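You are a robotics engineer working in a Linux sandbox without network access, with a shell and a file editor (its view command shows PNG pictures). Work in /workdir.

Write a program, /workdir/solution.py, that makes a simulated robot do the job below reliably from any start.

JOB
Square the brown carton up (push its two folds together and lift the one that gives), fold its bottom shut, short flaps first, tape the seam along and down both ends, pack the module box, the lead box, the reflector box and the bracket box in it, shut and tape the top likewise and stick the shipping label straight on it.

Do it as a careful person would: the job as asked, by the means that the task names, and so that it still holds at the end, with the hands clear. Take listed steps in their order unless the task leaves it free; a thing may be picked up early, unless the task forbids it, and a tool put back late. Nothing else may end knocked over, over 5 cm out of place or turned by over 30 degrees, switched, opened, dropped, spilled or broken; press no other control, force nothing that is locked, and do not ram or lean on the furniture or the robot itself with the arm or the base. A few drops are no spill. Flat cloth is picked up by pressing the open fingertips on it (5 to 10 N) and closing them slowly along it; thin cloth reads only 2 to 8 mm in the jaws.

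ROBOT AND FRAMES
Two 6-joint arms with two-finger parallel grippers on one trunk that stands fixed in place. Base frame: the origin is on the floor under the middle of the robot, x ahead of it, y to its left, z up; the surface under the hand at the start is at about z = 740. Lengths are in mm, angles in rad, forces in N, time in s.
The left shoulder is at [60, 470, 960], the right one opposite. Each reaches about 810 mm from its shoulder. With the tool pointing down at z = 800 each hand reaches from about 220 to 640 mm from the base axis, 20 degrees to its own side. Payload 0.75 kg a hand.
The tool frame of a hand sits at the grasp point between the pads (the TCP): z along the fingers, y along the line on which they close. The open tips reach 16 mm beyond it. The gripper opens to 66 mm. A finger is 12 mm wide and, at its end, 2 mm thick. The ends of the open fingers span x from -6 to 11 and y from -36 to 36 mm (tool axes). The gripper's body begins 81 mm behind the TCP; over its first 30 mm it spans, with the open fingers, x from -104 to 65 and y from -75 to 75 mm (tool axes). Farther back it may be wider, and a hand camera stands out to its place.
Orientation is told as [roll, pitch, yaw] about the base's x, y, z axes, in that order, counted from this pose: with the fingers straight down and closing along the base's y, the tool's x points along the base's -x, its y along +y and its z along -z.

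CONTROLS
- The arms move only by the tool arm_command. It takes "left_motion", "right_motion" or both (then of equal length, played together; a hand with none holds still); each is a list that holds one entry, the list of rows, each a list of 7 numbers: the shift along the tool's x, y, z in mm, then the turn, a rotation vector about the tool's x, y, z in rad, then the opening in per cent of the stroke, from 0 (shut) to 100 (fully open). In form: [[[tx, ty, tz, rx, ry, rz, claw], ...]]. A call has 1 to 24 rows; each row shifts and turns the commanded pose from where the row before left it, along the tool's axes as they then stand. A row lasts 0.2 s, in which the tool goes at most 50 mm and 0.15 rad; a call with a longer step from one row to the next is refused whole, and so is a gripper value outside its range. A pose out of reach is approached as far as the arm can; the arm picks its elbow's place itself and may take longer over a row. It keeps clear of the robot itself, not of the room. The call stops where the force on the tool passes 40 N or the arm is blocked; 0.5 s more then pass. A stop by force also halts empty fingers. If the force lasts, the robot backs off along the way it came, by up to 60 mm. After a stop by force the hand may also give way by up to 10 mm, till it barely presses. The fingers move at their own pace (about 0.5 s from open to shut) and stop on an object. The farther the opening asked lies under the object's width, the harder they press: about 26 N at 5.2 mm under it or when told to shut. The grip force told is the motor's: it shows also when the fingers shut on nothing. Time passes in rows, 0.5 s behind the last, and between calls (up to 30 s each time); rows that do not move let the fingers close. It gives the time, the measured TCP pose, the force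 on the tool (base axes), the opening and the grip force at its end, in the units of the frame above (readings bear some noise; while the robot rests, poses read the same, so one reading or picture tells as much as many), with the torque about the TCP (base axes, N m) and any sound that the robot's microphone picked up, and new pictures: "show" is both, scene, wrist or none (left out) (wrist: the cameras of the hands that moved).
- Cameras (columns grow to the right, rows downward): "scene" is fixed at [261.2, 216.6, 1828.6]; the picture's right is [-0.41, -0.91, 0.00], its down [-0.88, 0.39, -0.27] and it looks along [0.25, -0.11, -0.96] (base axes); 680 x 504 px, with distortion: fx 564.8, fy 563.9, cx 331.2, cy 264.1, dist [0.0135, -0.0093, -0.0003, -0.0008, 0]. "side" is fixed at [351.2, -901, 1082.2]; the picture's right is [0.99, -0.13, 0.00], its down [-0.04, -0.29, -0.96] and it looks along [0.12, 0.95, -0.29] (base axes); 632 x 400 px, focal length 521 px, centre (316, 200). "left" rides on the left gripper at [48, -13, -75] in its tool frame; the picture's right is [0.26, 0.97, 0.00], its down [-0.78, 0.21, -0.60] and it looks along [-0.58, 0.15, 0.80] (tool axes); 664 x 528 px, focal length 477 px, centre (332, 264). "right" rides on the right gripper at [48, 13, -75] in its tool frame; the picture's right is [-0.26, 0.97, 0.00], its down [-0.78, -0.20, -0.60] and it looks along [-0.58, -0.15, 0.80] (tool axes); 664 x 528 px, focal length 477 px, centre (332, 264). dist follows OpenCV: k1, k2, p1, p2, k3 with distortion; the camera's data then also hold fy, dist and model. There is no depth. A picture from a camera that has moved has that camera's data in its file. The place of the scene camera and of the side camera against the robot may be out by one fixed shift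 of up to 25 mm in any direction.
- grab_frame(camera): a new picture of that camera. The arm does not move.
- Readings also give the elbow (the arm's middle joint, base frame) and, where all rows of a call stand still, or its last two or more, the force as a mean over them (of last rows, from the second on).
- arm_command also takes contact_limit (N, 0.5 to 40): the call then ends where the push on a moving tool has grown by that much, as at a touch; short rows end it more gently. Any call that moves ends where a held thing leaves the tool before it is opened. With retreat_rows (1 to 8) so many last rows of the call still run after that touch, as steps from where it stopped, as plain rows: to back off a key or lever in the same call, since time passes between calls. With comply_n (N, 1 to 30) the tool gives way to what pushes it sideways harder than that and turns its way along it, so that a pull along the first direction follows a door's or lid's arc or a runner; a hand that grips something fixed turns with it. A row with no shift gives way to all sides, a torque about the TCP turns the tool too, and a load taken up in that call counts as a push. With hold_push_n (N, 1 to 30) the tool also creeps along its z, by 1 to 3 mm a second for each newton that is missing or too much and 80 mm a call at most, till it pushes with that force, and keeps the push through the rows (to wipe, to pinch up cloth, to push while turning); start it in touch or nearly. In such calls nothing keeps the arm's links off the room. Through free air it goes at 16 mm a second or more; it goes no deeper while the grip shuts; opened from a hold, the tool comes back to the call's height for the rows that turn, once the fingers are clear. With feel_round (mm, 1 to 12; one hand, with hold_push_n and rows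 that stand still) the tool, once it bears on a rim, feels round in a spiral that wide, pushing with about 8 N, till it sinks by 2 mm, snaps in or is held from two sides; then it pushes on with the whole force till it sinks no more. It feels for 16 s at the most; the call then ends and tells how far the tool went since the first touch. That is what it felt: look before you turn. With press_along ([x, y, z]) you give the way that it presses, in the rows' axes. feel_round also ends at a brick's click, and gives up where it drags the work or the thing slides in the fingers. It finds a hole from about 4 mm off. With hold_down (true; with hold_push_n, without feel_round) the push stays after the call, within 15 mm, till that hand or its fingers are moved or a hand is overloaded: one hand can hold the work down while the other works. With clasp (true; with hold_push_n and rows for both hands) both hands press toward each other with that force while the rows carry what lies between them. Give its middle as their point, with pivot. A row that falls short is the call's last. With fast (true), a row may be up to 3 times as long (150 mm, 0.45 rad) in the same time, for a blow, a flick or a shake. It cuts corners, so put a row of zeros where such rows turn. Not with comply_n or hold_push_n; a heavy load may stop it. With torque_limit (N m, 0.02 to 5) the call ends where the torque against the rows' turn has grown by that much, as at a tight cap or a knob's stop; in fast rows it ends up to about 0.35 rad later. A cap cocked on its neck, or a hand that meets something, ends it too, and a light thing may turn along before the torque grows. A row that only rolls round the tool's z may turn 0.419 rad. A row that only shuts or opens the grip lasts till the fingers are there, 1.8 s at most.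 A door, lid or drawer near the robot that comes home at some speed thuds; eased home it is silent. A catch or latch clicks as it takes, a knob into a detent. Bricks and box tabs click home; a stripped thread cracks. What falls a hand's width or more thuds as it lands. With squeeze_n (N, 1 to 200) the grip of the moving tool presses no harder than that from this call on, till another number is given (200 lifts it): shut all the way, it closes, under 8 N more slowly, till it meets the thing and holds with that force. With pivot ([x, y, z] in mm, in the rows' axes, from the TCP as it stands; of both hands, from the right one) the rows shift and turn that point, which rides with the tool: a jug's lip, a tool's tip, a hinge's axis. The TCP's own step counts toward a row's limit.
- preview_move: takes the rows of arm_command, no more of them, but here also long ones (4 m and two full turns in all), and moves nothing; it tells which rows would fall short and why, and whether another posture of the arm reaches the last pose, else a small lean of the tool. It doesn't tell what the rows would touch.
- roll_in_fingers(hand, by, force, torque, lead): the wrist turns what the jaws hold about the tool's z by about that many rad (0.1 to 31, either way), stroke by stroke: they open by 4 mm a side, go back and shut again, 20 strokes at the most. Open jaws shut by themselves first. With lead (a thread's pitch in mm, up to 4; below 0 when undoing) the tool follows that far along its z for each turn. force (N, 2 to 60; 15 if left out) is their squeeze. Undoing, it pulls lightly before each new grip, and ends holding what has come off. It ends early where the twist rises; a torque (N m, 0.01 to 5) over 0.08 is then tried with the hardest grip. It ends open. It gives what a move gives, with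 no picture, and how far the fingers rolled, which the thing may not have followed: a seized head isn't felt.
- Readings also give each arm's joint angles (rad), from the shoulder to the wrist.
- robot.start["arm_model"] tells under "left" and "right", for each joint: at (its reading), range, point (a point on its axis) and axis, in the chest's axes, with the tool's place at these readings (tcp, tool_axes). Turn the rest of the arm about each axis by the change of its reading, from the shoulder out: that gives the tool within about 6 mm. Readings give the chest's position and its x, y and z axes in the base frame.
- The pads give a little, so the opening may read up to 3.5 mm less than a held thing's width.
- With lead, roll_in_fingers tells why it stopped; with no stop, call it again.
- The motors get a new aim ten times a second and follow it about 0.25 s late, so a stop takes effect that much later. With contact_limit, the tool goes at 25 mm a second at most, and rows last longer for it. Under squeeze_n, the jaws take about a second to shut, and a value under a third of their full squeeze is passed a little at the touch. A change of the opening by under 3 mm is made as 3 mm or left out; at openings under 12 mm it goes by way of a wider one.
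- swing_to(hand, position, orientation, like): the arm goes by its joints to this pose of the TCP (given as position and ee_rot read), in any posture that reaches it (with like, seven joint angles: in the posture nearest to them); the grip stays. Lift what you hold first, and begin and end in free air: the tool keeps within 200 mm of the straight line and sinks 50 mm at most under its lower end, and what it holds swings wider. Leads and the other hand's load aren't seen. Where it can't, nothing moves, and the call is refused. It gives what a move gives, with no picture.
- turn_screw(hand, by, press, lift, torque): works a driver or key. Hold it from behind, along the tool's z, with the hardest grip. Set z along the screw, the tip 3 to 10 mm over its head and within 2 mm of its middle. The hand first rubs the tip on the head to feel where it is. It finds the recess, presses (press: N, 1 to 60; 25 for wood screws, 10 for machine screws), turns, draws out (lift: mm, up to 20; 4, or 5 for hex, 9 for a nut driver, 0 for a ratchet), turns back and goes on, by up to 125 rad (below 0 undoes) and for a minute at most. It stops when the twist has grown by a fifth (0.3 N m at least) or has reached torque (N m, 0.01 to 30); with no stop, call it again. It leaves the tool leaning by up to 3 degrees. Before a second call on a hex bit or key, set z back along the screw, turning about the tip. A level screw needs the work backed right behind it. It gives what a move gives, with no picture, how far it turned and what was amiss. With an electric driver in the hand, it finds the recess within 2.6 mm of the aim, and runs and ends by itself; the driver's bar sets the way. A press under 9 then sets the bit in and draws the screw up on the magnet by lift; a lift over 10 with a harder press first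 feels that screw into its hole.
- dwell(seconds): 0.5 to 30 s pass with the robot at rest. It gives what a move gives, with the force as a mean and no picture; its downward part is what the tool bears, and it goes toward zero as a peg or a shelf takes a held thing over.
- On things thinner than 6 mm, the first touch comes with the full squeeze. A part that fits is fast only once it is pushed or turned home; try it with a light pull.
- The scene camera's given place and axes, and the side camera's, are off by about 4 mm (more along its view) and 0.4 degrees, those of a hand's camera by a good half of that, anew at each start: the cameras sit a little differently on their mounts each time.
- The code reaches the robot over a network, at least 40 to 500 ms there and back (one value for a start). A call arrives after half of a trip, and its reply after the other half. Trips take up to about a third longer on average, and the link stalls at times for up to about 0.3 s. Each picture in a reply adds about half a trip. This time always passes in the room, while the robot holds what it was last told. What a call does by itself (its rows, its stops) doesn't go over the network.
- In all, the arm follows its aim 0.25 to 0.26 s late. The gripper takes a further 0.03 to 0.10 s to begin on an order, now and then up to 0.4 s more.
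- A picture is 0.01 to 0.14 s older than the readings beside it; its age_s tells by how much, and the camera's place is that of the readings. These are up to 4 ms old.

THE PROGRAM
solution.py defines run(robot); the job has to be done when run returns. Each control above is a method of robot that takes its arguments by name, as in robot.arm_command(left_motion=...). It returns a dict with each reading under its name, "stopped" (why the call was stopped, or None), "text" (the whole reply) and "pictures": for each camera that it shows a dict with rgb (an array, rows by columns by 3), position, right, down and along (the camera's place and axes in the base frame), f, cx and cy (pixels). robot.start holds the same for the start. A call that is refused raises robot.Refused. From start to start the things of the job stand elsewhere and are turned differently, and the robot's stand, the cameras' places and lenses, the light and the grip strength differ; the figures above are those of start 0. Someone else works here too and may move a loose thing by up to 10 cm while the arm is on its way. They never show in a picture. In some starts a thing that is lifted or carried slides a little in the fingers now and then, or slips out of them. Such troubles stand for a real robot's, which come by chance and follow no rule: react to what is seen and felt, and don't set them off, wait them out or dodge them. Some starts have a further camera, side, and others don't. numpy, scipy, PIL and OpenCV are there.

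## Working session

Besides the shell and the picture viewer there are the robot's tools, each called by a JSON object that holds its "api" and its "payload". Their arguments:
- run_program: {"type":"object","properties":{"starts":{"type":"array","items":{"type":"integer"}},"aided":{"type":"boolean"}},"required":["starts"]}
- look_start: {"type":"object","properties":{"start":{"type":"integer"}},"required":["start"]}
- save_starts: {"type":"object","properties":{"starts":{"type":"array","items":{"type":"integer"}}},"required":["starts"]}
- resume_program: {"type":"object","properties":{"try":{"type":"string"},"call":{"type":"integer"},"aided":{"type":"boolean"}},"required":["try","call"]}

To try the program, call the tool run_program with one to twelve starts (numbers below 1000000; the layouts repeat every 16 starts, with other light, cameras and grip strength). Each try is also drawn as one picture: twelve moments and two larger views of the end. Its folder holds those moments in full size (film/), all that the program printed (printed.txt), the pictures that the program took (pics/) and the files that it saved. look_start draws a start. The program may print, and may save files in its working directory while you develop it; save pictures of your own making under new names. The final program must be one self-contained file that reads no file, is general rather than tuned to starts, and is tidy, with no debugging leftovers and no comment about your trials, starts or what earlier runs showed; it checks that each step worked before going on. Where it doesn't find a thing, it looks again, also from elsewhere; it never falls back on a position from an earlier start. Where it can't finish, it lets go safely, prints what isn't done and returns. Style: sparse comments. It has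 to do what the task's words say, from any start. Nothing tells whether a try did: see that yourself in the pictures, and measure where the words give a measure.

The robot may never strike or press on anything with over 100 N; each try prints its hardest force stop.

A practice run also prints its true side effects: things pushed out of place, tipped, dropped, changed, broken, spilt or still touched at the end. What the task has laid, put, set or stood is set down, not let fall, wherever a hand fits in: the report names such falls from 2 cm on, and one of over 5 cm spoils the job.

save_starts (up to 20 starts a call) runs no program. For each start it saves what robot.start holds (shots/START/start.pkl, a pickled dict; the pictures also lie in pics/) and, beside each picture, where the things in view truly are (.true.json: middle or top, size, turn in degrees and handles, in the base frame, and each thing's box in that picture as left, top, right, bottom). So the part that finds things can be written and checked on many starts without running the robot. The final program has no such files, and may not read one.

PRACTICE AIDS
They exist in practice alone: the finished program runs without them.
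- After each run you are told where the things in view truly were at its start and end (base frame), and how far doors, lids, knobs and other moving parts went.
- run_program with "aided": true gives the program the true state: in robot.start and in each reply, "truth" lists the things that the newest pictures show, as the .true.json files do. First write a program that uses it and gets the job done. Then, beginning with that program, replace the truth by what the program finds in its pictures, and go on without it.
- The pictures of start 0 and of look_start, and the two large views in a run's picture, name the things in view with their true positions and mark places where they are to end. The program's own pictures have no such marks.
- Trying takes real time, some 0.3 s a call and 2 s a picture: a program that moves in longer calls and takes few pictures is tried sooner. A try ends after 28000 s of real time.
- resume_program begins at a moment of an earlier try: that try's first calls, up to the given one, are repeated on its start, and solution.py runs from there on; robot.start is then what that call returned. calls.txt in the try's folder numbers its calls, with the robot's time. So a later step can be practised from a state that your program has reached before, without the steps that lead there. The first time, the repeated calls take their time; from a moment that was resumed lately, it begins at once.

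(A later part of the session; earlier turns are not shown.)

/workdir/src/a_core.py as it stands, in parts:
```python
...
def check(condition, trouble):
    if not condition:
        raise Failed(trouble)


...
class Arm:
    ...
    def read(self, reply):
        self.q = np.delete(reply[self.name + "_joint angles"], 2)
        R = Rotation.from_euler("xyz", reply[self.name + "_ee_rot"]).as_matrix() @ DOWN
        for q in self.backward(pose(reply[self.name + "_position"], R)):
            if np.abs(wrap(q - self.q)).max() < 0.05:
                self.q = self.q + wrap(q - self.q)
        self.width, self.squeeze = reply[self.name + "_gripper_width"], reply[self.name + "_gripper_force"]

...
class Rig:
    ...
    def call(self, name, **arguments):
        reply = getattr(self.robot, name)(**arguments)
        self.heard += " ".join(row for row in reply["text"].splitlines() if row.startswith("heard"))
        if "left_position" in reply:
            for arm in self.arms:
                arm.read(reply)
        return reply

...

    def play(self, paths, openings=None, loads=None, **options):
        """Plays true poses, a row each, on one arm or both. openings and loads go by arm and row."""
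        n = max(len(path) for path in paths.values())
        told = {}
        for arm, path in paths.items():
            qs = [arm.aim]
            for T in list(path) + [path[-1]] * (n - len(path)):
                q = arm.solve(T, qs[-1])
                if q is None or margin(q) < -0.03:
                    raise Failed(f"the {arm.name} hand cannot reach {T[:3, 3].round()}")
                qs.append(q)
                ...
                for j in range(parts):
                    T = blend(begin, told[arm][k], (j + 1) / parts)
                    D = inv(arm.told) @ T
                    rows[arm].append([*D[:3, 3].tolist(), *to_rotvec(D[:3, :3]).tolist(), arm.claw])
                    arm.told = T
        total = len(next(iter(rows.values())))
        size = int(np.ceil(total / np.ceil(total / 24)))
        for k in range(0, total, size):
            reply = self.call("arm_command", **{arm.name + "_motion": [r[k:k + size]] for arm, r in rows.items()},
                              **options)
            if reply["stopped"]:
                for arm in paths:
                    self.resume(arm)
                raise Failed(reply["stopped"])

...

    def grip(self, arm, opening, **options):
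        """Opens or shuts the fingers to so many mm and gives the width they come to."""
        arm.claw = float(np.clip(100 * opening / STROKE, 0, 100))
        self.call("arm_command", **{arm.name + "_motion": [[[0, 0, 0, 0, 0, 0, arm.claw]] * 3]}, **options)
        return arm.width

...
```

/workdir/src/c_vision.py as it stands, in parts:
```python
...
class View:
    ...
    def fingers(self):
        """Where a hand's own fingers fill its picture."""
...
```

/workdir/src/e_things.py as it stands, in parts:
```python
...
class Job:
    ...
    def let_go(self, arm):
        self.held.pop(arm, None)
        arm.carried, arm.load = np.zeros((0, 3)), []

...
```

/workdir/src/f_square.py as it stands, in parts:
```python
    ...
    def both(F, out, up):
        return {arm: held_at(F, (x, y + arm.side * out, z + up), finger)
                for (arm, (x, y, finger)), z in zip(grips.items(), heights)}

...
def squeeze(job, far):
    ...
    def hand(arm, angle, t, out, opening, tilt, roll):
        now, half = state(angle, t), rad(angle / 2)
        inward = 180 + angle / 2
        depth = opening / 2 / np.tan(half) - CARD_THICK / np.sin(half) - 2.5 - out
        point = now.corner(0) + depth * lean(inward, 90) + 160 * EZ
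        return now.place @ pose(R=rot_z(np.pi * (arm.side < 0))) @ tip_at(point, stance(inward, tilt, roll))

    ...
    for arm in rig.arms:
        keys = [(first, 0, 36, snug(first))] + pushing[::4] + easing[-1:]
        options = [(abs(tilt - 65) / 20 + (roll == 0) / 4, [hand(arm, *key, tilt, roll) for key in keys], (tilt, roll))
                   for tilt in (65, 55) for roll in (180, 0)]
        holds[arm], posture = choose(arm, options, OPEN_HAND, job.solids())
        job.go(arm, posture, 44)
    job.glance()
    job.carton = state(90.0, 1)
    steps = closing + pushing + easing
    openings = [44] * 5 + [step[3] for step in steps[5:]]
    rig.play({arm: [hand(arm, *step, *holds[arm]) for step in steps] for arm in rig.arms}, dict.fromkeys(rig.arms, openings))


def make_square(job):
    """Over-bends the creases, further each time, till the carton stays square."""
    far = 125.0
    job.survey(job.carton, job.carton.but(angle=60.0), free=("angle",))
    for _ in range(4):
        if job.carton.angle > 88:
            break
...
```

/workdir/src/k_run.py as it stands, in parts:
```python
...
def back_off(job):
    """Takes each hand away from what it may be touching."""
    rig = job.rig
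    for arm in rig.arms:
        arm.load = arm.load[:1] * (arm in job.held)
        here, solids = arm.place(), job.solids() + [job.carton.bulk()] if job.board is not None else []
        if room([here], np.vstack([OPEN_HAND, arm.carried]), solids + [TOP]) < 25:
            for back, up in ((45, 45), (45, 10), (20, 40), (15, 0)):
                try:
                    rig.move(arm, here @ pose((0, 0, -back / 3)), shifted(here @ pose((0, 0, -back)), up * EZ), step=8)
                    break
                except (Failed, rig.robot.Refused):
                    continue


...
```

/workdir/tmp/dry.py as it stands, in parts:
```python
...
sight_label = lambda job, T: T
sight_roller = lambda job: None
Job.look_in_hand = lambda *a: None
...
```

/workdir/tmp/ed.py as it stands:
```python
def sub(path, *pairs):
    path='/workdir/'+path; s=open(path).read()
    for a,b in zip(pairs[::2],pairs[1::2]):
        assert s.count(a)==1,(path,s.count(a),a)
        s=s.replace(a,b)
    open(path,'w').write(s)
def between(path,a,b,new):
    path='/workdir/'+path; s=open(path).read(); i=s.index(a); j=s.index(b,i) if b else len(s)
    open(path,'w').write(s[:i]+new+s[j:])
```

```bash
cd /workdir && cat > tmp/p.py <<'EOF'
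exec(open('tmp/ed.py').read())
sub('src/a_core.py', '''    def play(self, paths, openings=None, loads=None, **options):
        """Plays true poses, a row each, on one arm or both. openings and loads go by arm and row."""
''', '''    def play(self, paths, openings=None, loads=None):
        """Plays true poses, a row each, on one arm or both. openings and loads go by arm and row."""
''', '''            reply = self.call("arm_command", **{arm.name + "_motion": [r[k:k + size]] for arm, r in rows.items()},
                              **options)
''', '''            reply = self.call("arm_command", **{arm.name + "_motion": [r[k:k + size]] for arm, r in rows.items()})
''', '''    def grip(self, arm, opening, **options):''', '''    def grip(self, arm, opening):''', ''', arm.claw]] * 3]}, **options)''', ''', arm.claw]] * 3]})''')
sub('src/f_square.py', '''    steps = closing + pushing + easing
    openings = [44] * 5 + [step[3] for step in steps[5:]]
    rig.play({arm: [hand(arm, *step, *holds[arm]) for step in steps] for arm in rig.arms}, dict.fromkeys(rig.arms, openings))
''', '''    steps = closing + pushing + easing
    ways = {arm: [hand(arm, *step, *holds[arm]) for step in steps] for arm in rig.arms}
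    openings = [44] * 5 + [step[3] for step in steps[5:]]
    for k in (0, *range(len(closing), len(closing + pushing) + 1, 3)):
        rows = slice(k, {0: len(closing), len(closing + pushing): None}.get(k, k + 3))
        try:
            rig.play({arm: way[rows] for arm, way in ways.items()}, dict.fromkeys(rig.arms, openings[rows]))
        except Failed as stop:
            # A fold that widens comes loose in the fingers.
            check("left the tool" in str(stop), stop)
''')
sub('src/k_run.py', '''        arm.load = arm.load[:1] * (arm in job.held)
''', '''        if arm in job.held and job.held[arm][0] != "label" and arm.width < 12:
            job.let_go(arm)
        arm.load = arm.load[:1] * (arm in job.held)
''')
EOF
python3 tmp/p.py; grep -n "options)" src/a_core.py; grep -n "contact_limit\|squeeze_n" src/[a-z]_*.py; sed -i 's/^sight_roller = lambda job: None/sight_roller = lambda job, **k: None\npress_wall = lambda *a: (12, 7, 0)/' tmp/dry.py; nproc; time (for n in 0 4 8 12; do python3 tmp/dry.py $n $((n+1)) $((n+2)) $((n+3)) > tmp/dry_$n.log 2>&1 & done; wait); cat tmp/dry_*.log | cut -c1-200
```

```text
2
   (slide gun) [ 500. -300.    0.]
   (slide gun) [ 470. -245.   14.]
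0 ok 559 calls [387. -10.] az -36 103 th 90 short 88 long 90 {'mod': array([ 0., 44.]), 'lea': array([  0., -36.]), 'ref': array([  0., -30.]), 'bra': array([  0., -30.])}
1 ok 520 calls [397. -10.] az -36 103 th 90 short 88 long 90 {'mod': array([ 0., 44.]), 'lea': array([  0., -36.]), 'ref': array([  0., -30.]), 'bra': array([  0., -30.])}
2 ok 536 calls [399. -10.] az -36 103 th 90 short 88 long 90 {'mod': array([ 0., 44.]), 'lea': array([  0., -36.]), 'ref': array([  0., -30.]), 'bra': array([  0., -30.])}
3 ok 536 calls [399. -10.] az -36 103 th 90 short 88 long 90 {'mod': array([ 0., 44.]), 'lea': array([  0., -36.]), 'ref': array([  0., -30.]), 'bra': array([  0., -30.])}
12 ok 537 calls [397. -10.] az -36 103 th 90 short 88 long 90 {'mod': array([ 0., 44.]), 'lea': array([  0., -36.]), 'ref': array([  0., -30.]), 'bra': array([  0., -30.])}
13 ok 557 calls [399. -10.] az -36 103 th 90 short 88 long 90 {'mod': array([ 0., 44.]), 'lea': array([  0., -36.]), 'ref': array([  0., -30.]), 'bra': array([  0., -30.])}
14 ok 534 calls [397. -10.] az -36 103 th 90 short 88 long 90 {'mod': array([ 0., 44.]), 'lea': array([  0., -36.]), 'ref': array([  0., -30.]), 'bra': array([  0., -30.])}
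15 ok 537 calls [399. -10.] az -36 103 th 90 short 88 long 90 {'mod': array([ 0., 44.]), 'lea': array([  0., -36.]), 'ref': array([  0., -30.]), 'bra': array([  0., -30.])}
   (draw near) lead box
   (draw near) lead box
4 ok 570 calls [403. -10.] az -36 103 th 90 short 88 long 90 {'mod': array([ 0., 44.]), 'lea': array([  0., -36.]), 'ref': array([  0., -30.]), 'bra': array([  0., -30.])}
   (aside) lead box [480. 560. -24.]
5 ok 565 calls [363. -10.] az -28 103 th 90 short 88 long 90 {'mod': array([ 0., 44.]), 'lea': array([  0., -36.]), 'ref': array([  0., -30.]), 'bra': array([  0., -30.])}
6 ok 554 calls [399. -10.] az -36 103 th 90 short 88 long 90 {'mod': array([ 0., 44.]), 'lea': array([  0., -36.]), 'ref': array([  0., -30.]), 'bra': array([  0., -30.])}
7 ok 554 calls [399. -10.] az -36 103 th 90 short 88 long 90 {'mod': array([ 0., 44.]), 'lea': array([  0., -36.]), 'ref': array([  0., -30.]), 'bra': array([  0., -30.])}
   (aside) lead box [418. 400.  91.]
8 ok 610 calls [391. -10.] az -36 103 th 90 short 88 long 90 {'mod': array([ 0., 44.]), 'lea': array([  0., -36.]), 'ref': array([  0., -30.]), 'bra': array([  0., -30.])}
9 ok 540 calls [399. -10.] az -36 103 th 90 short 88 long 90 {'mod': array([ 0., 44.]), 'lea': array([  0., -36.]), 'ref': array([  0., -30.]), 'bra': array([  0., -30.])}
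   (slide gun) [ 440. -420.    0.]
   (slide gun) [ 413. -384.   -3.]
10 ok 578 calls [399. -10.] az -36 103 th 90 short 88 long 90 {'mod': array([ 0., 44.]), 'lea': array([  0., -36.]), 'ref': array([  0., -30.]), 'bra': array([  0., -30.])}
11 ok 541 calls [401. -10.] az -36 103 th 90 short 88 long 90 {'mod': array([ 0., 44.]), 'lea': array([  0., -36.]), 'ref': array([  0., -30.]), 'bra': array([  0., -30.])}
real	4m10.384s
user	8m12.076s
sys	0m2.570s
```

```bash
cd /workdir; ls; ls src tmp | head -150; wc -l src/*.py; cat build.sh; cat tmp/full.py
```

```text
__pycache__
build.sh
old
pics
rs.sh
runs
shots
solution.py
src
start0
tmp
src:
a_core.py
b_room.py
c_vision.py
d_calib.py
dev.py
e_things.py
e_zhandle.py
f_square.py
g_flaps.py
h_tape.py
i_pack.py
j_label.py
k_run.py

tmp:
005_start1.pkl
005_start13.pkl
005_start17.pkl
a.png
c0.png
c1.png
c10.png
c11.png
c12.png
c13.png
c14.png
c15.png
c16.png
c17.png
c18.png
c19.png
c2.png
c20.png
c21.png
c22.png
c23.png
c24.png
c25.png
c26.png
c27.png
c28.png
c29.png
c3.png
c30.png
c31.png
c32.png
c33.png
c34.png
c35.png
c36.png
c37.png
c38.png
c39.png
c4.png
c40.png
c41.png
c42.png
c43.png
c44.png
c5.png
c6.png
c7.png
c8.png
c9.png
calib1.py
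calib2.py
common.py
d1.txt
d2.txt
dbg.py
dry.log
dry.py
dry_0.log
dry_12.log
dry_4.log
dry_8.log
e1.py
e10.py
e11.py
e12.py
e13.py
e14.py
e15.py
e16.py
e17.py
e18.py
e19.py
e2.py
e20.py
e21.py
e22.py
e23.py
e24.py
e25.py
e26.py
e27.py
e28.py
e29.py
e3.py
e30.py
e31.py
e32.py
e33.py
e34.py
e4.py
e5.py
e6.py
e7.py
e8.py
e9.py
ed.py
ext.py
fr.py
fr2.py
full.py
layouts.pkl
lib.py
m.png
m.py
mklayouts.py
mont.png
mont.py
p.py
plan.py
q.py
r.py
t.py
t1.py
t10.py
t11.py
t12.py
t2.py
t3.py
t4.py
t5.py
t6.py
t7.py
t8.py
t9.py
truecam.py
truth.pkl
x1.py
x2.py
x3.py
x4.py
x5.py
   377 src/a_core.py
   277 src/b_room.py
   199 src/c_vision.py
   177 src/d_calib.py
   112 src/dev.py
   335 src/e_things.py
   151 src/e_zhandle.py
   313 src/f_square.py
   251 src/g_flaps.py
   342 src/h_tape.py
   159 src/i_pack.py
   144 src/j_label.py
    66 src/k_run.py
  2903 total
#!/bin/bash
# usage: build.sh [extra dev file]
cd /workdir; cat src/[a-z]_*.py > solution.py
if [ -n "$1" ]; then cat src/dev.py "$@" >> solution.py; fi
python3 -m py_compile solution.py
def run(robot): quiet_run(robot, tries=3)
```

```bash
cd /workdir; cp -r src old/src_1745; ./build.sh tmp/full.py; cat src/dev.py; cat src/k_run.py
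```

```text
# ---- development harness
import os, pickle, time, json, traceback
np.set_printoptions(precision=1, suppress=True, linewidth=200)
class Counted:
    def __init__(self, robot):
        self._r = robot; self.n = 0; self.start = robot.start; self.Refused = robot.Refused; self.last = robot.start; self.truth = {}
    def __getattr__(self, name):
        f = getattr(self._r, name)
        def g(**k):
            try: r = f(**k)
            except self.Refused as e:
                print(f'   #{self.n} {name} REFUSED', str(e)[:140]); raise
            self.n += 1
            if 'time' in r: self.last = r
            extra = [l for l in r.get('text', '').split('\n') if l and not l.startswith(('time', 'left_', 'right_', 'chest', 'picture')) and 'joints allow' not in l and 'stops so far' not in l]
            if r.get('stopped'): extra.append('STOPPED ' + str(r['stopped']))
            if extra and name != 'grab_frame': print(f'   #{self.n} {name}:', ' | '.join(extra)[:200])
            if r.get('pictures'):
                self.truth = {t['name'].replace('brown carton ', ''): t for t in r.get('truth', [])}
            return r
        return g
class _P(pickle.Pickler):
    def persistent_id(self, o):
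        if isinstance(o, type) and globals().get(o.__name__) is o and o.__module__ == Counted.__module__: return 'cls:' + o.__name__
        if isinstance(o, Counted): return 'robot'
def checkpoint(job, name):
    robot = job.rig.robot
    _P(open(f'ck_{name}.pkl', 'wb')).dump((robot.n, job))
    print(f'== ck_{name}: call {robot.n} t {robot.last["time"]:.0f} cpu {time.process_time():.0f}')
def restore(robot, path):
    class U(pickle.Unpickler):
        def persistent_load(self, k): return robot if k == 'robot' else globals()[k[4:]]
    n, job = U(open('/workdir/runs/' + path, 'rb')).load()
    if robot is not None: robot.n = n
    if isinstance(job, Job):
        for k, v in vars(Job(job.rig)).items(): vars(job).setdefault(k, v)
    return job
def keep(name, obj): _P(open(name + '.pkl', 'wb')).dump((0, obj))
def report(arm, tag=''):
    r = RIG.robot.last; P = arm.place(); G = arm.goal()
    print(f'{tag} [{RIG.robot.n}] {arm.name} at', P[:3, 3], 'err', P[:3, 3] - G[:3, 3], 'F', r[arm.name + '_contact_force'], 'w', arm.width)
def snap(*cams):
    tr = {}
    for c in cams or ('scene', 'side'):
        try: RIG.call('grab_frame', camera=c); tr.update(RIG.robot.truth)
        except RIG.robot.Refused: pass
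    RIG.robot.truth = tr
def true_carton(T=None):
    T = T or RIG.robot.truth
    th = [t['now'] if 'back' not in k else 180 - t['now'] for k, t in T.items() if k.endswith('wall')]
    a = rad(th[0]) if th else np.pi / 2
    c, s = np.cos(a), np.sin(a)
    walls = dict(front=vec(0, 75 * c, -75 * s - 1.7), back=vec(0, -75 * c, 75 * s + 1.7), left=vec(0, 110 + 1.7 * s, 1.7 * c), right=vec(0, -110 - 1.7 * s, -1.7 * c))
    P, Q = [], []
    for k, t in T.items():
        w = k.split()
        if k == 'brown carton': P.append(walls['front']); Q.append(t['centre'])
        elif w[-1] == 'wall': P.append(walls[w[0]]); Q.append(t['centre'])
        elif w[-1] == 'flap': P.append(walls[w[0]] + EX * (50.5 if w[0] in ('front', 'back') else 46.5) * (1 if w[1] == 'top' else -1)); Q.append(t['pivot'])
    if len(P) < 3: return None, None
    P, Q = np.array(P), np.array(Q)
    R = Rotation.align_vectors(Q - Q.mean(0), P - P.mean(0))[0].as_matrix()
    return pose(Q.mean(0) - R @ P.mean(0), R), np.degrees(a)
def truth_line():
    T = RIG.robot.truth
    if not T: return ''
    C, th = true_carton()
    fl = ' '.join(f"{''.join(w[0] for w in k.split()[:2])}={t['now']:.0f}" for k, t in sorted(T.items()) if k.endswith('flap') and abs(t['now']) > 2)
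    if C is None: return ' | true ' + fl + str([(t['centre'], t['yaw'], t['tilt']) for k, t in T.items() if k == 'brown carton'])
    return f" | true {C[:3, 3].round()} az {wrap(azimuth_of(C[:3, 1]), 180):.0f} axis {(100 * C[:3, 0]).round().astype(int)} th {th:.0f} " + fl
def state(tag='', cams=('scene', 'side')):
    if cams: snap(*cams)
    print(f'{tag} [{RIG.robot.n}]' + truth_line())
def _told(c):
    return f"{c.place[:2, 3].round()} az {np.degrees(heading(c.place)):.0f} {'lying' if c.lying else round(c.level)} th {c.angle:.0f} short {c.short:.0f} long {c.long:.0f}"
_survey, _glance = Job.survey, Job.glance
def survey(job, *a, **k):
    before = dict(job.places)
    _survey(job, *a, **k)
    moved = [f'{n} {flat_values(T) * (1, 1, 57.3)}' for n, T in job.places.items() if n not in before or apart(before[n], T)[0] > 8]
    print(f'  survey [{job.rig.robot.n}]', _told(job.carton) + truth_line(), *moved)
def glance(job):
    _glance(job); print(f'  glance [{job.rig.robot.n}]' + truth_line())
Job.survey, Job.glance = survey, glance
FLAT_STEPS = [step for _, steps in STEPS for step in steps]
def quiet_run(robot, **k):
    import builtins, io
    global print
    log = open('log.txt', 'w'); short = []
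    def print(*a):
        line = ' '.join(str(x) for x in a); log.write(line + '\n'); log.flush()
        if not line.startswith((' ', '==')) or 'STOPPED' in line or 'thud' in line: short.append(line[:170])
    dev_run(robot, **k)
    builtins.print('\n'.join(short[:4] + short[4:][-5:]))
def dev_run(robot, resume=None, until=99, tries=2, then=None):
    global RIG
    robot = Counted(robot)
    job = restore(robot, resume) if resume else Job(Rig(robot))
    RIG = job.rig
    first = int(resume.split('ck_')[1][:2]) + 1 if resume else 0
    try:
        for k, step in list(enumerate(FLAT_STEPS))[first:until + 1]:
            attempt(job, *step, tries=tries)
            checkpoint(job, f'{k:02d}_{step[0].__name__}')
        if then: then(job)
        if until >= len(FLAT_STEPS): stand_back(job)
    except Exception as e:
        print('GAVE UP', repr(e), [f'{f.name}:{f.lineno}' for f in traceback.extract_tb(e.__traceback__)][2:])
        checkpoint(job, 'failed'); state('end')
    return job


# ---------------------------------------------------------------- the whole job

def back_off(job):
    """Takes each hand away from what it may be touching."""
    rig = job.rig
    for arm in rig.arms:
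        if arm in job.held and job.held[arm][0] != "label" and arm.width < 12:
            job.let_go(arm)
        arm.load = arm.load[:1] * (arm in job.held)
        here, solids = arm.place(), job.solids() + [job.carton.bulk()] if job.board is not None else []
        if room([here], np.vstack([OPEN_HAND, arm.carried]), solids + [TOP]) < 25:
            for back, up in ((45, 45), (45, 10), (20, 40), (15, 0)):
                try:
                    rig.move(arm, here @ pose((0, 0, -back / 3)), shifted(here @ pose((0, 0, -back)), up * EZ), step=8)
                    break
                except (Failed, rig.robot.Refused):
                    continue


def attempt(job, step, *arguments, tries=4):
    for left in range(tries, 0, -1):
        try:
            return step(job, *arguments)
        except Exception as trouble:
            print(f"{step.__name__.replace('_', ' ')}: {trouble}")
            back_off(job)
            if left == 1:
                raise


def stand_back(job):
    """Leaves both hands empty and clear."""
    for arm in job.rig.arms:
        try:
            if arm in job.held:
                job.put_back(arm)
            if job.board is not None:
                job.park(arm)
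        except Exception as trouble:
            print(f"standing back: {trouble}")


STEPS = [("finding the things", [(calibrate,), (take_stock,)]),
         ("squaring the carton", [(open_flat,), (stand_up,), (make_square,)]),
         ("shutting the bottom", [(fold_short_flaps,), (fold_long_flaps,)]),
         ("taping the bottom", [(tape_seam,)]),
         ("packing", [(turn_over,), (spread_flaps,), (pack, "module box"), (shove_module,),
                      (pack, "lead box"), (pack, "reflector box"), (pack, "bracket box")]),
         ("shutting the top", [(fold_short_flaps,), (fold_long_flaps,)]),
         ("taping the top", [(tape_seam,)]),
         ("labelling", [(stick_label,)]),
         ("putting the tape gun back", [(return_gun,)])]


def run(robot):
    job = Job(Rig(robot))
    for n, (_, steps) in enumerate(STEPS):
        try:
            for step in steps:
                attempt(job, *step)
        except Exception:
            print("Not done:", ", ".join(name for name, _ in STEPS[n:]))
            break
    stand_back(job)
```

{"api": "run_program", "payload": {"starts": [16,17,18,20,21,23,24,25,26,27,28,31], "aided": true}}

```text
start 16: the program ran to its end; ended at 2235 s after 887 calls; force stops 0; side effects: none; picture: runs/106_start16/film.png
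truly, at the start (base frame, mm): brown carton middle [414.0, 85.0, 742.0], turned -65.0 degrees; module box middle [348.0, 312.0, 758.0], turned -66.0 degrees; brown carton inside top [374.0, 66.0, 818.0], turned -65.0 degrees; lead box middle [496.0, 306.0, 755.0], turned 88.0 degrees; reflector box middle [594.0, 490.0, 751.0], turned -179.0 degrees; bracket box middle [415.0, -430.0, 756.0], turned 11.0 degrees; shipping label middle [661.0, 228.0, 815.0], turned -91.0 degrees; brown carton back bottom flap middle [398.0, -89.0, 751.0], turned to 0.0 degrees (shut 90.0, open 0.0); brown carton right bottom flap middle [416.0, -119.0, 744.0], turned to -0.0 degrees (shut 90.0, open 0.0); brown carton back wall middle [478.0, -51.0, 751.0], turned to 178.0 degrees (shut 90.0, open 0.0); brown carton front bottom flap middle [334.0, 47.0, 742.0], turned to 0.0 degrees (shut 90.0, open 0.0); brown carton left bottom flap middle [322.0, 80.0, 748.0], turned to 0.0 degrees (shut 90.0, open 0.0); brown carton left wall middle [399.0, 117.0, 748.0], turned to 2.0 degrees (shut 90.0, open 0.0); red tape gun middle [470.0, -245.0, 769.0], turned 14.0 degrees; brown carton left top flap middle [476.0, 153.0, 748.0], turned to 0.0 degrees (shut 90.0, open 0.0); brown carton back top flap middle [558.0, -13.0, 751.0], turned to 0.0 degrees (shut 90.0, open 0.0)
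truly, at the end (base frame, mm): brown carton middle [363.0, -64.0, 792.0], turned 140.0 degrees; module box middle [437.0, 33.0, 765.0], turned -39.0 degrees; brown carton inside top [411.0, -5.0, 748.0], turned 140.0 degrees; lead box middle [389.0, -32.0, 758.0], turned -130.0 degrees; reflector box middle [392.0, -24.0, 784.0], turned -129.0 degrees; bracket box middle [391.0, -29.0, 811.0], turned -130.0 degrees; shipping label middle [430.0, 15.0, 845.0], turned -130.0 degrees
truly, parts that move: brown carton back bottom flap turns from 90 (shut) to 0 (open) degrees: 0 at the start, -7.3 to 90.3 on the way, 90 at the end; brown carton right bottom flap turns from 90 (shut) to 0 (open) degrees: -0 at the start, -0 to 140.8 on the way, 89.7 at the end; brown carton back wall turns from 90 (shut) to 0 (open) degrees: 178 at the start, 52.7 to 178 on the way, 90 at the end; brown carton front bottom flap turns from 90 (shut) to 0 (open) degrees: 0 at the start, -1.8 to 90.3 on the way, 90 at the end; brown carton left bottom flap turns from 90 (shut) to 0 (open) degrees: 0 at the start, 0 to 140.2 on the way, 89.7 at the end; brown carton left wall turns from 90 (shut) to 0 (open) degrees: 2 at the start, 2 to 127.3 on the way, 90 at the end; brown carton left top flap turns from 90 (shut) to 0 (open) degrees: 0 at the start, -1.2 to 136.6 on the way, 90 at the end; brown carton back top flap turns from 90 (shut) to 0 (open) degrees: 0 at the start, -100.3 to 90.3 on the way, 90.3 at the end
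tape seam: the tape does not run along the seam and down both ends

start 17: the program ran to its end; ended at 1827 s after 783 calls; force stops 0; side effects: none; picture: runs/106_start17/film.png
truly, at the start (base frame, mm): brown carton middle [475.0, 155.0, 742.0], turned -90.0 degrees; module box middle [365.0, 415.0, 758.0], turned -88.0 degrees; brown carton inside top [430.0, 155.0, 818.0], turned -90.0 degrees; lead box middle [509.0, 433.0, 755.0], turned -116.0 degrees; reflector box middle [497.0, 560.0, 751.0], turned -174.0 degrees; bracket box middle [362.0, -408.0, 756.0], turned 43.0 degrees; shipping label middle [605.0, 370.0, 815.0], turned -90.0 degrees; brown carton back bottom flap middle [386.0, 5.0, 751.0], turned to 0.0 degrees (shut 90.0, open 0.0); brown carton back wall middle [475.0, 5.0, 751.0], turned to 178.0 degrees (shut 90.0, open 0.0); brown carton front bottom flap middle [386.0, 155.0, 742.0], turned to 0.0 degrees (shut 90.0, open 0.0); brown carton left bottom flap middle [390.0, 190.0, 748.0], turned to 0.0 degrees (shut 90.0, open 0.0); brown carton left wall middle [475.0, 190.0, 748.0], turned to 2.0 degrees (shut 90.0, open 0.0); brown carton back top flap middle [564.0, 5.0, 751.0], turned to 0.0 degrees (shut 90.0, open 0.0); label feeder middle [631.0, 370.0, 777.0], turned -90.0 degrees; red tape gun middle [504.0, -209.0, 769.0], turned 0.0 degrees; brown carton left top flap middle [560.0, 190.0, 748.0], turned to 0.0 degrees (shut 90.0, open 0.0)
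truly, at the end (base frame, mm): brown carton middle [363.0, -65.0, 792.0], turned 140.0 degrees; module box middle [445.0, 26.0, 765.0], turned -39.0 degrees; brown carton inside top [412.0, -6.0, 748.0], turned 140.0 degrees; lead box middle [389.0, -32.0, 758.0], turned -130.0 degrees; reflector box middle [393.0, -28.0, 784.0], turned -130.0 degrees; bracket box middle [392.0, -34.0, 811.0], turned 51.0 degrees; shipping label middle [429.0, 18.0, 845.0], turned -130.0 degrees
truly, parts that move: brown carton back bottom flap turns from 90 (shut) to 0 (open) degrees: 0 at the start, -7.6 to 90.4 on the way, 90 at the end; brown carton back wall turns from 90 (shut) to 0 (open) degrees: 178 at the start, 53.6 to 178 on the way, 90 at the end; brown carton front bottom flap turns from 90 (shut) to 0 (open) degrees: 0 at the start, -0.1 to 90.5 on the way, 90 at the end; brown carton left bottom flap turns from 90 (shut) to 0 (open) degrees: 0 at the start, 0 to 139.6 on the way, 89.7 at the end; brown carton left wall turns from 90 (shut) to 0 (open) degrees: 2 at the start, 2 to 126.4 on the way, 90 at the end; brown carton back top flap turns from 90 (shut) to 0 (open) degrees: 0 at the start, -100 to 90.5 on the way, 90.3 at the end; brown carton left top flap turns from 90 (shut) to 0 (open) degrees: 0 at the start, 0 to 136.7 on the way, 90 at the end; brown carton front top flap turns from 90 (shut) to 0 (open) degrees: 0 at the start, -101.6 to 90.6 on the way, 90.2 at the end
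pack: a finger has come down on the lead box
pack: a finger has come down on the lead box

start 18: the program ran to its end; ended at 2080 s after 787 calls; force stops 0; side effects: none; picture: runs/106_start18/film.png
truly, at the start (base frame, mm): brown carton middle [434.0, 128.0, 742.0], turned -108.0 degrees; module box middle [380.0, 539.0, 758.0], turned 88.0 degrees; brown carton inside top [391.0, 141.0, 818.0], turned -108.0 degrees; lead box middle [351.0, 355.0, 755.0], turned -70.0 degrees; reflector box middle [652.0, 462.0, 751.0], turned 18.0 degrees; bracket box middle [300.0, -324.0, 756.0], turned 22.0 degrees; shipping label middle [594.0, 327.0, 815.0], turned -119.0 degrees; brown carton back bottom flap middle [304.0, 12.0, 751.0], turned to 0.0 degrees (shut 90.0, open 0.0); brown carton right bottom flap middle [297.0, -23.0, 744.0], turned to -0.0 degrees (shut 90.0, open 0.0); brown carton back wall middle [388.0, -15.0, 751.0], turned to 178.0 degrees (shut 90.0, open 0.0); brown carton right wall middle [378.0, -49.0, 744.0], turned to 2.0 degrees (shut 90.0, open 0.0); brown carton front bottom flap middle [349.0, 155.0, 742.0], turned to 0.0 degrees (shut 90.0, open 0.0); brown carton left bottom flap middle [364.0, 187.0, 748.0], turned to 0.0 degrees (shut 90.0, open 0.0); brown carton back top flap middle [473.0, -42.0, 751.0], turned to 0.0 degrees (shut 90.0, open 0.0); brown carton left wall middle [445.0, 161.0, 748.0], turned to 2.0 degrees (shut 90.0, open 0.0); brown carton right top flap middle [459.0, -74.0, 744.0], turned to -0.0 degrees (shut 90.0, open 0.0)
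truly, at the end (base frame, mm): brown carton middle [349.0, -66.0, 792.0], turned 139.0 degrees; module box middle [423.0, 30.0, 765.0], turned 141.0 degrees; brown carton inside top [400.0, -8.0, 748.0], turned 139.0 degrees; lead box middle [374.0, -31.0, 758.0], turned -131.0 degrees; bracket box middle [377.0, -31.0, 811.0], turned -131.0 degrees; shipping label middle [417.0, 17.0, 845.0], turned -131.0 degrees
truly, parts that move: brown carton back bottom flap turns from 90 (shut) to 0 (open) degrees: 0 at the start, -7.3 to 90.4 on the way, 90 at the end; brown carton right bottom flap turns from 90 (shut) to 0 (open) degrees: -0 at the start, -0 to 141.4 on the way, 89.7 at the end; brown carton back wall turns from 90 (shut) to 0 (open) degrees: 178 at the start, 55.1 to 178 on the way, 92.2 at the end; brown carton right wall turns from 90 (shut) to 0 (open) degrees: 2 at the start, 2 to 124.9 on the way, 87.8 at the end; brown carton front bottom flap turns from 90 (shut) to 0 (open) degrees: 0 at the start, -0.2 to 90.4 on the way, 90 at the end; brown carton left bottom flap turns from 90 (shut) to 0 (open) degrees: 0 at the start, 0 to 141.2 on the way, 89.7 at the end; brown carton back top flap turns from 90 (shut) to 0 (open) degrees: 0 at the start, -100.2 to 90.3 on the way, 90.3 at the end; brown carton left wall turns from 90 (shut) to 0 (open) degrees: 2 at the start, 2 to 124.9 on the way, 87.8 at the end

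start 20: the program ran to its end; ended at 1090 s after 446 calls; force stops 0; side effects: none; picture: runs/106_start20/film.png
truly, at the start (base frame, mm): brown carton middle [475.0, 105.0, 742.0], turned -90.0 degrees; module box middle [410.0, 472.0, 758.0], turned 82.0 degrees; brown carton inside top [430.0, 105.0, 818.0], turned -90.0 degrees; lead box middle [669.0, 140.0, 755.0], turned 77.0 degrees; reflector box middle [529.0, 462.0, 751.0], turned 18.0 degrees; bracket box middle [380.0, -439.0, 756.0], turned 107.0 degrees; shipping label middle [605.0, 320.0, 815.0], turned -90.0 degrees; brown carton back bottom flap middle [386.0, -45.0, 751.0], turned to 0.0 degrees (shut 90.0, open 0.0); brown carton front bottom flap middle [386.0, 105.0, 742.0], turned to 0.0 degrees (shut 90.0, open 0.0); brown carton left bottom flap middle [390.0, 140.0, 748.0], turned to 0.0 degrees (shut 90.0, open 0.0); brown carton back wall middle [475.0, -45.0, 751.0], turned to 178.0 degrees (shut 90.0, open 0.0); brown carton left wall middle [475.0, 140.0, 748.0], turned to 2.0 degrees (shut 90.0, open 0.0); brown carton back top flap middle [564.0, -45.0, 751.0], turned to 0.0 degrees (shut 90.0, open 0.0); brown carton front top flap middle [564.0, 105.0, 742.0], turned to 0.0 degrees (shut 90.0, open 0.0); brown carton left top flap middle [560.0, 140.0, 748.0], turned to 0.0 degrees (shut 90.0, open 0.0); red tape gun middle [504.0, -260.0, 769.0], turned 0.0 degrees
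truly, at the end (base frame, mm): brown carton middle [379.0, -34.0, 792.0], turned 171.0 degrees; module box middle [398.0, 86.0, 765.0], turned 170.0 degrees; brown carton inside top [392.0, 42.0, 748.0], turned 171.0 degrees; lead box middle [669.0, 140.0, 755.0], turned 77.0 degrees; reflector box middle [529.0, 462.0, 751.0], turned 18.0 degrees; bracket box middle [380.0, -439.0, 756.0], turned 107.0 degrees; shipping label middle [605.0, 320.0, 815.0], turned -90.0 degrees
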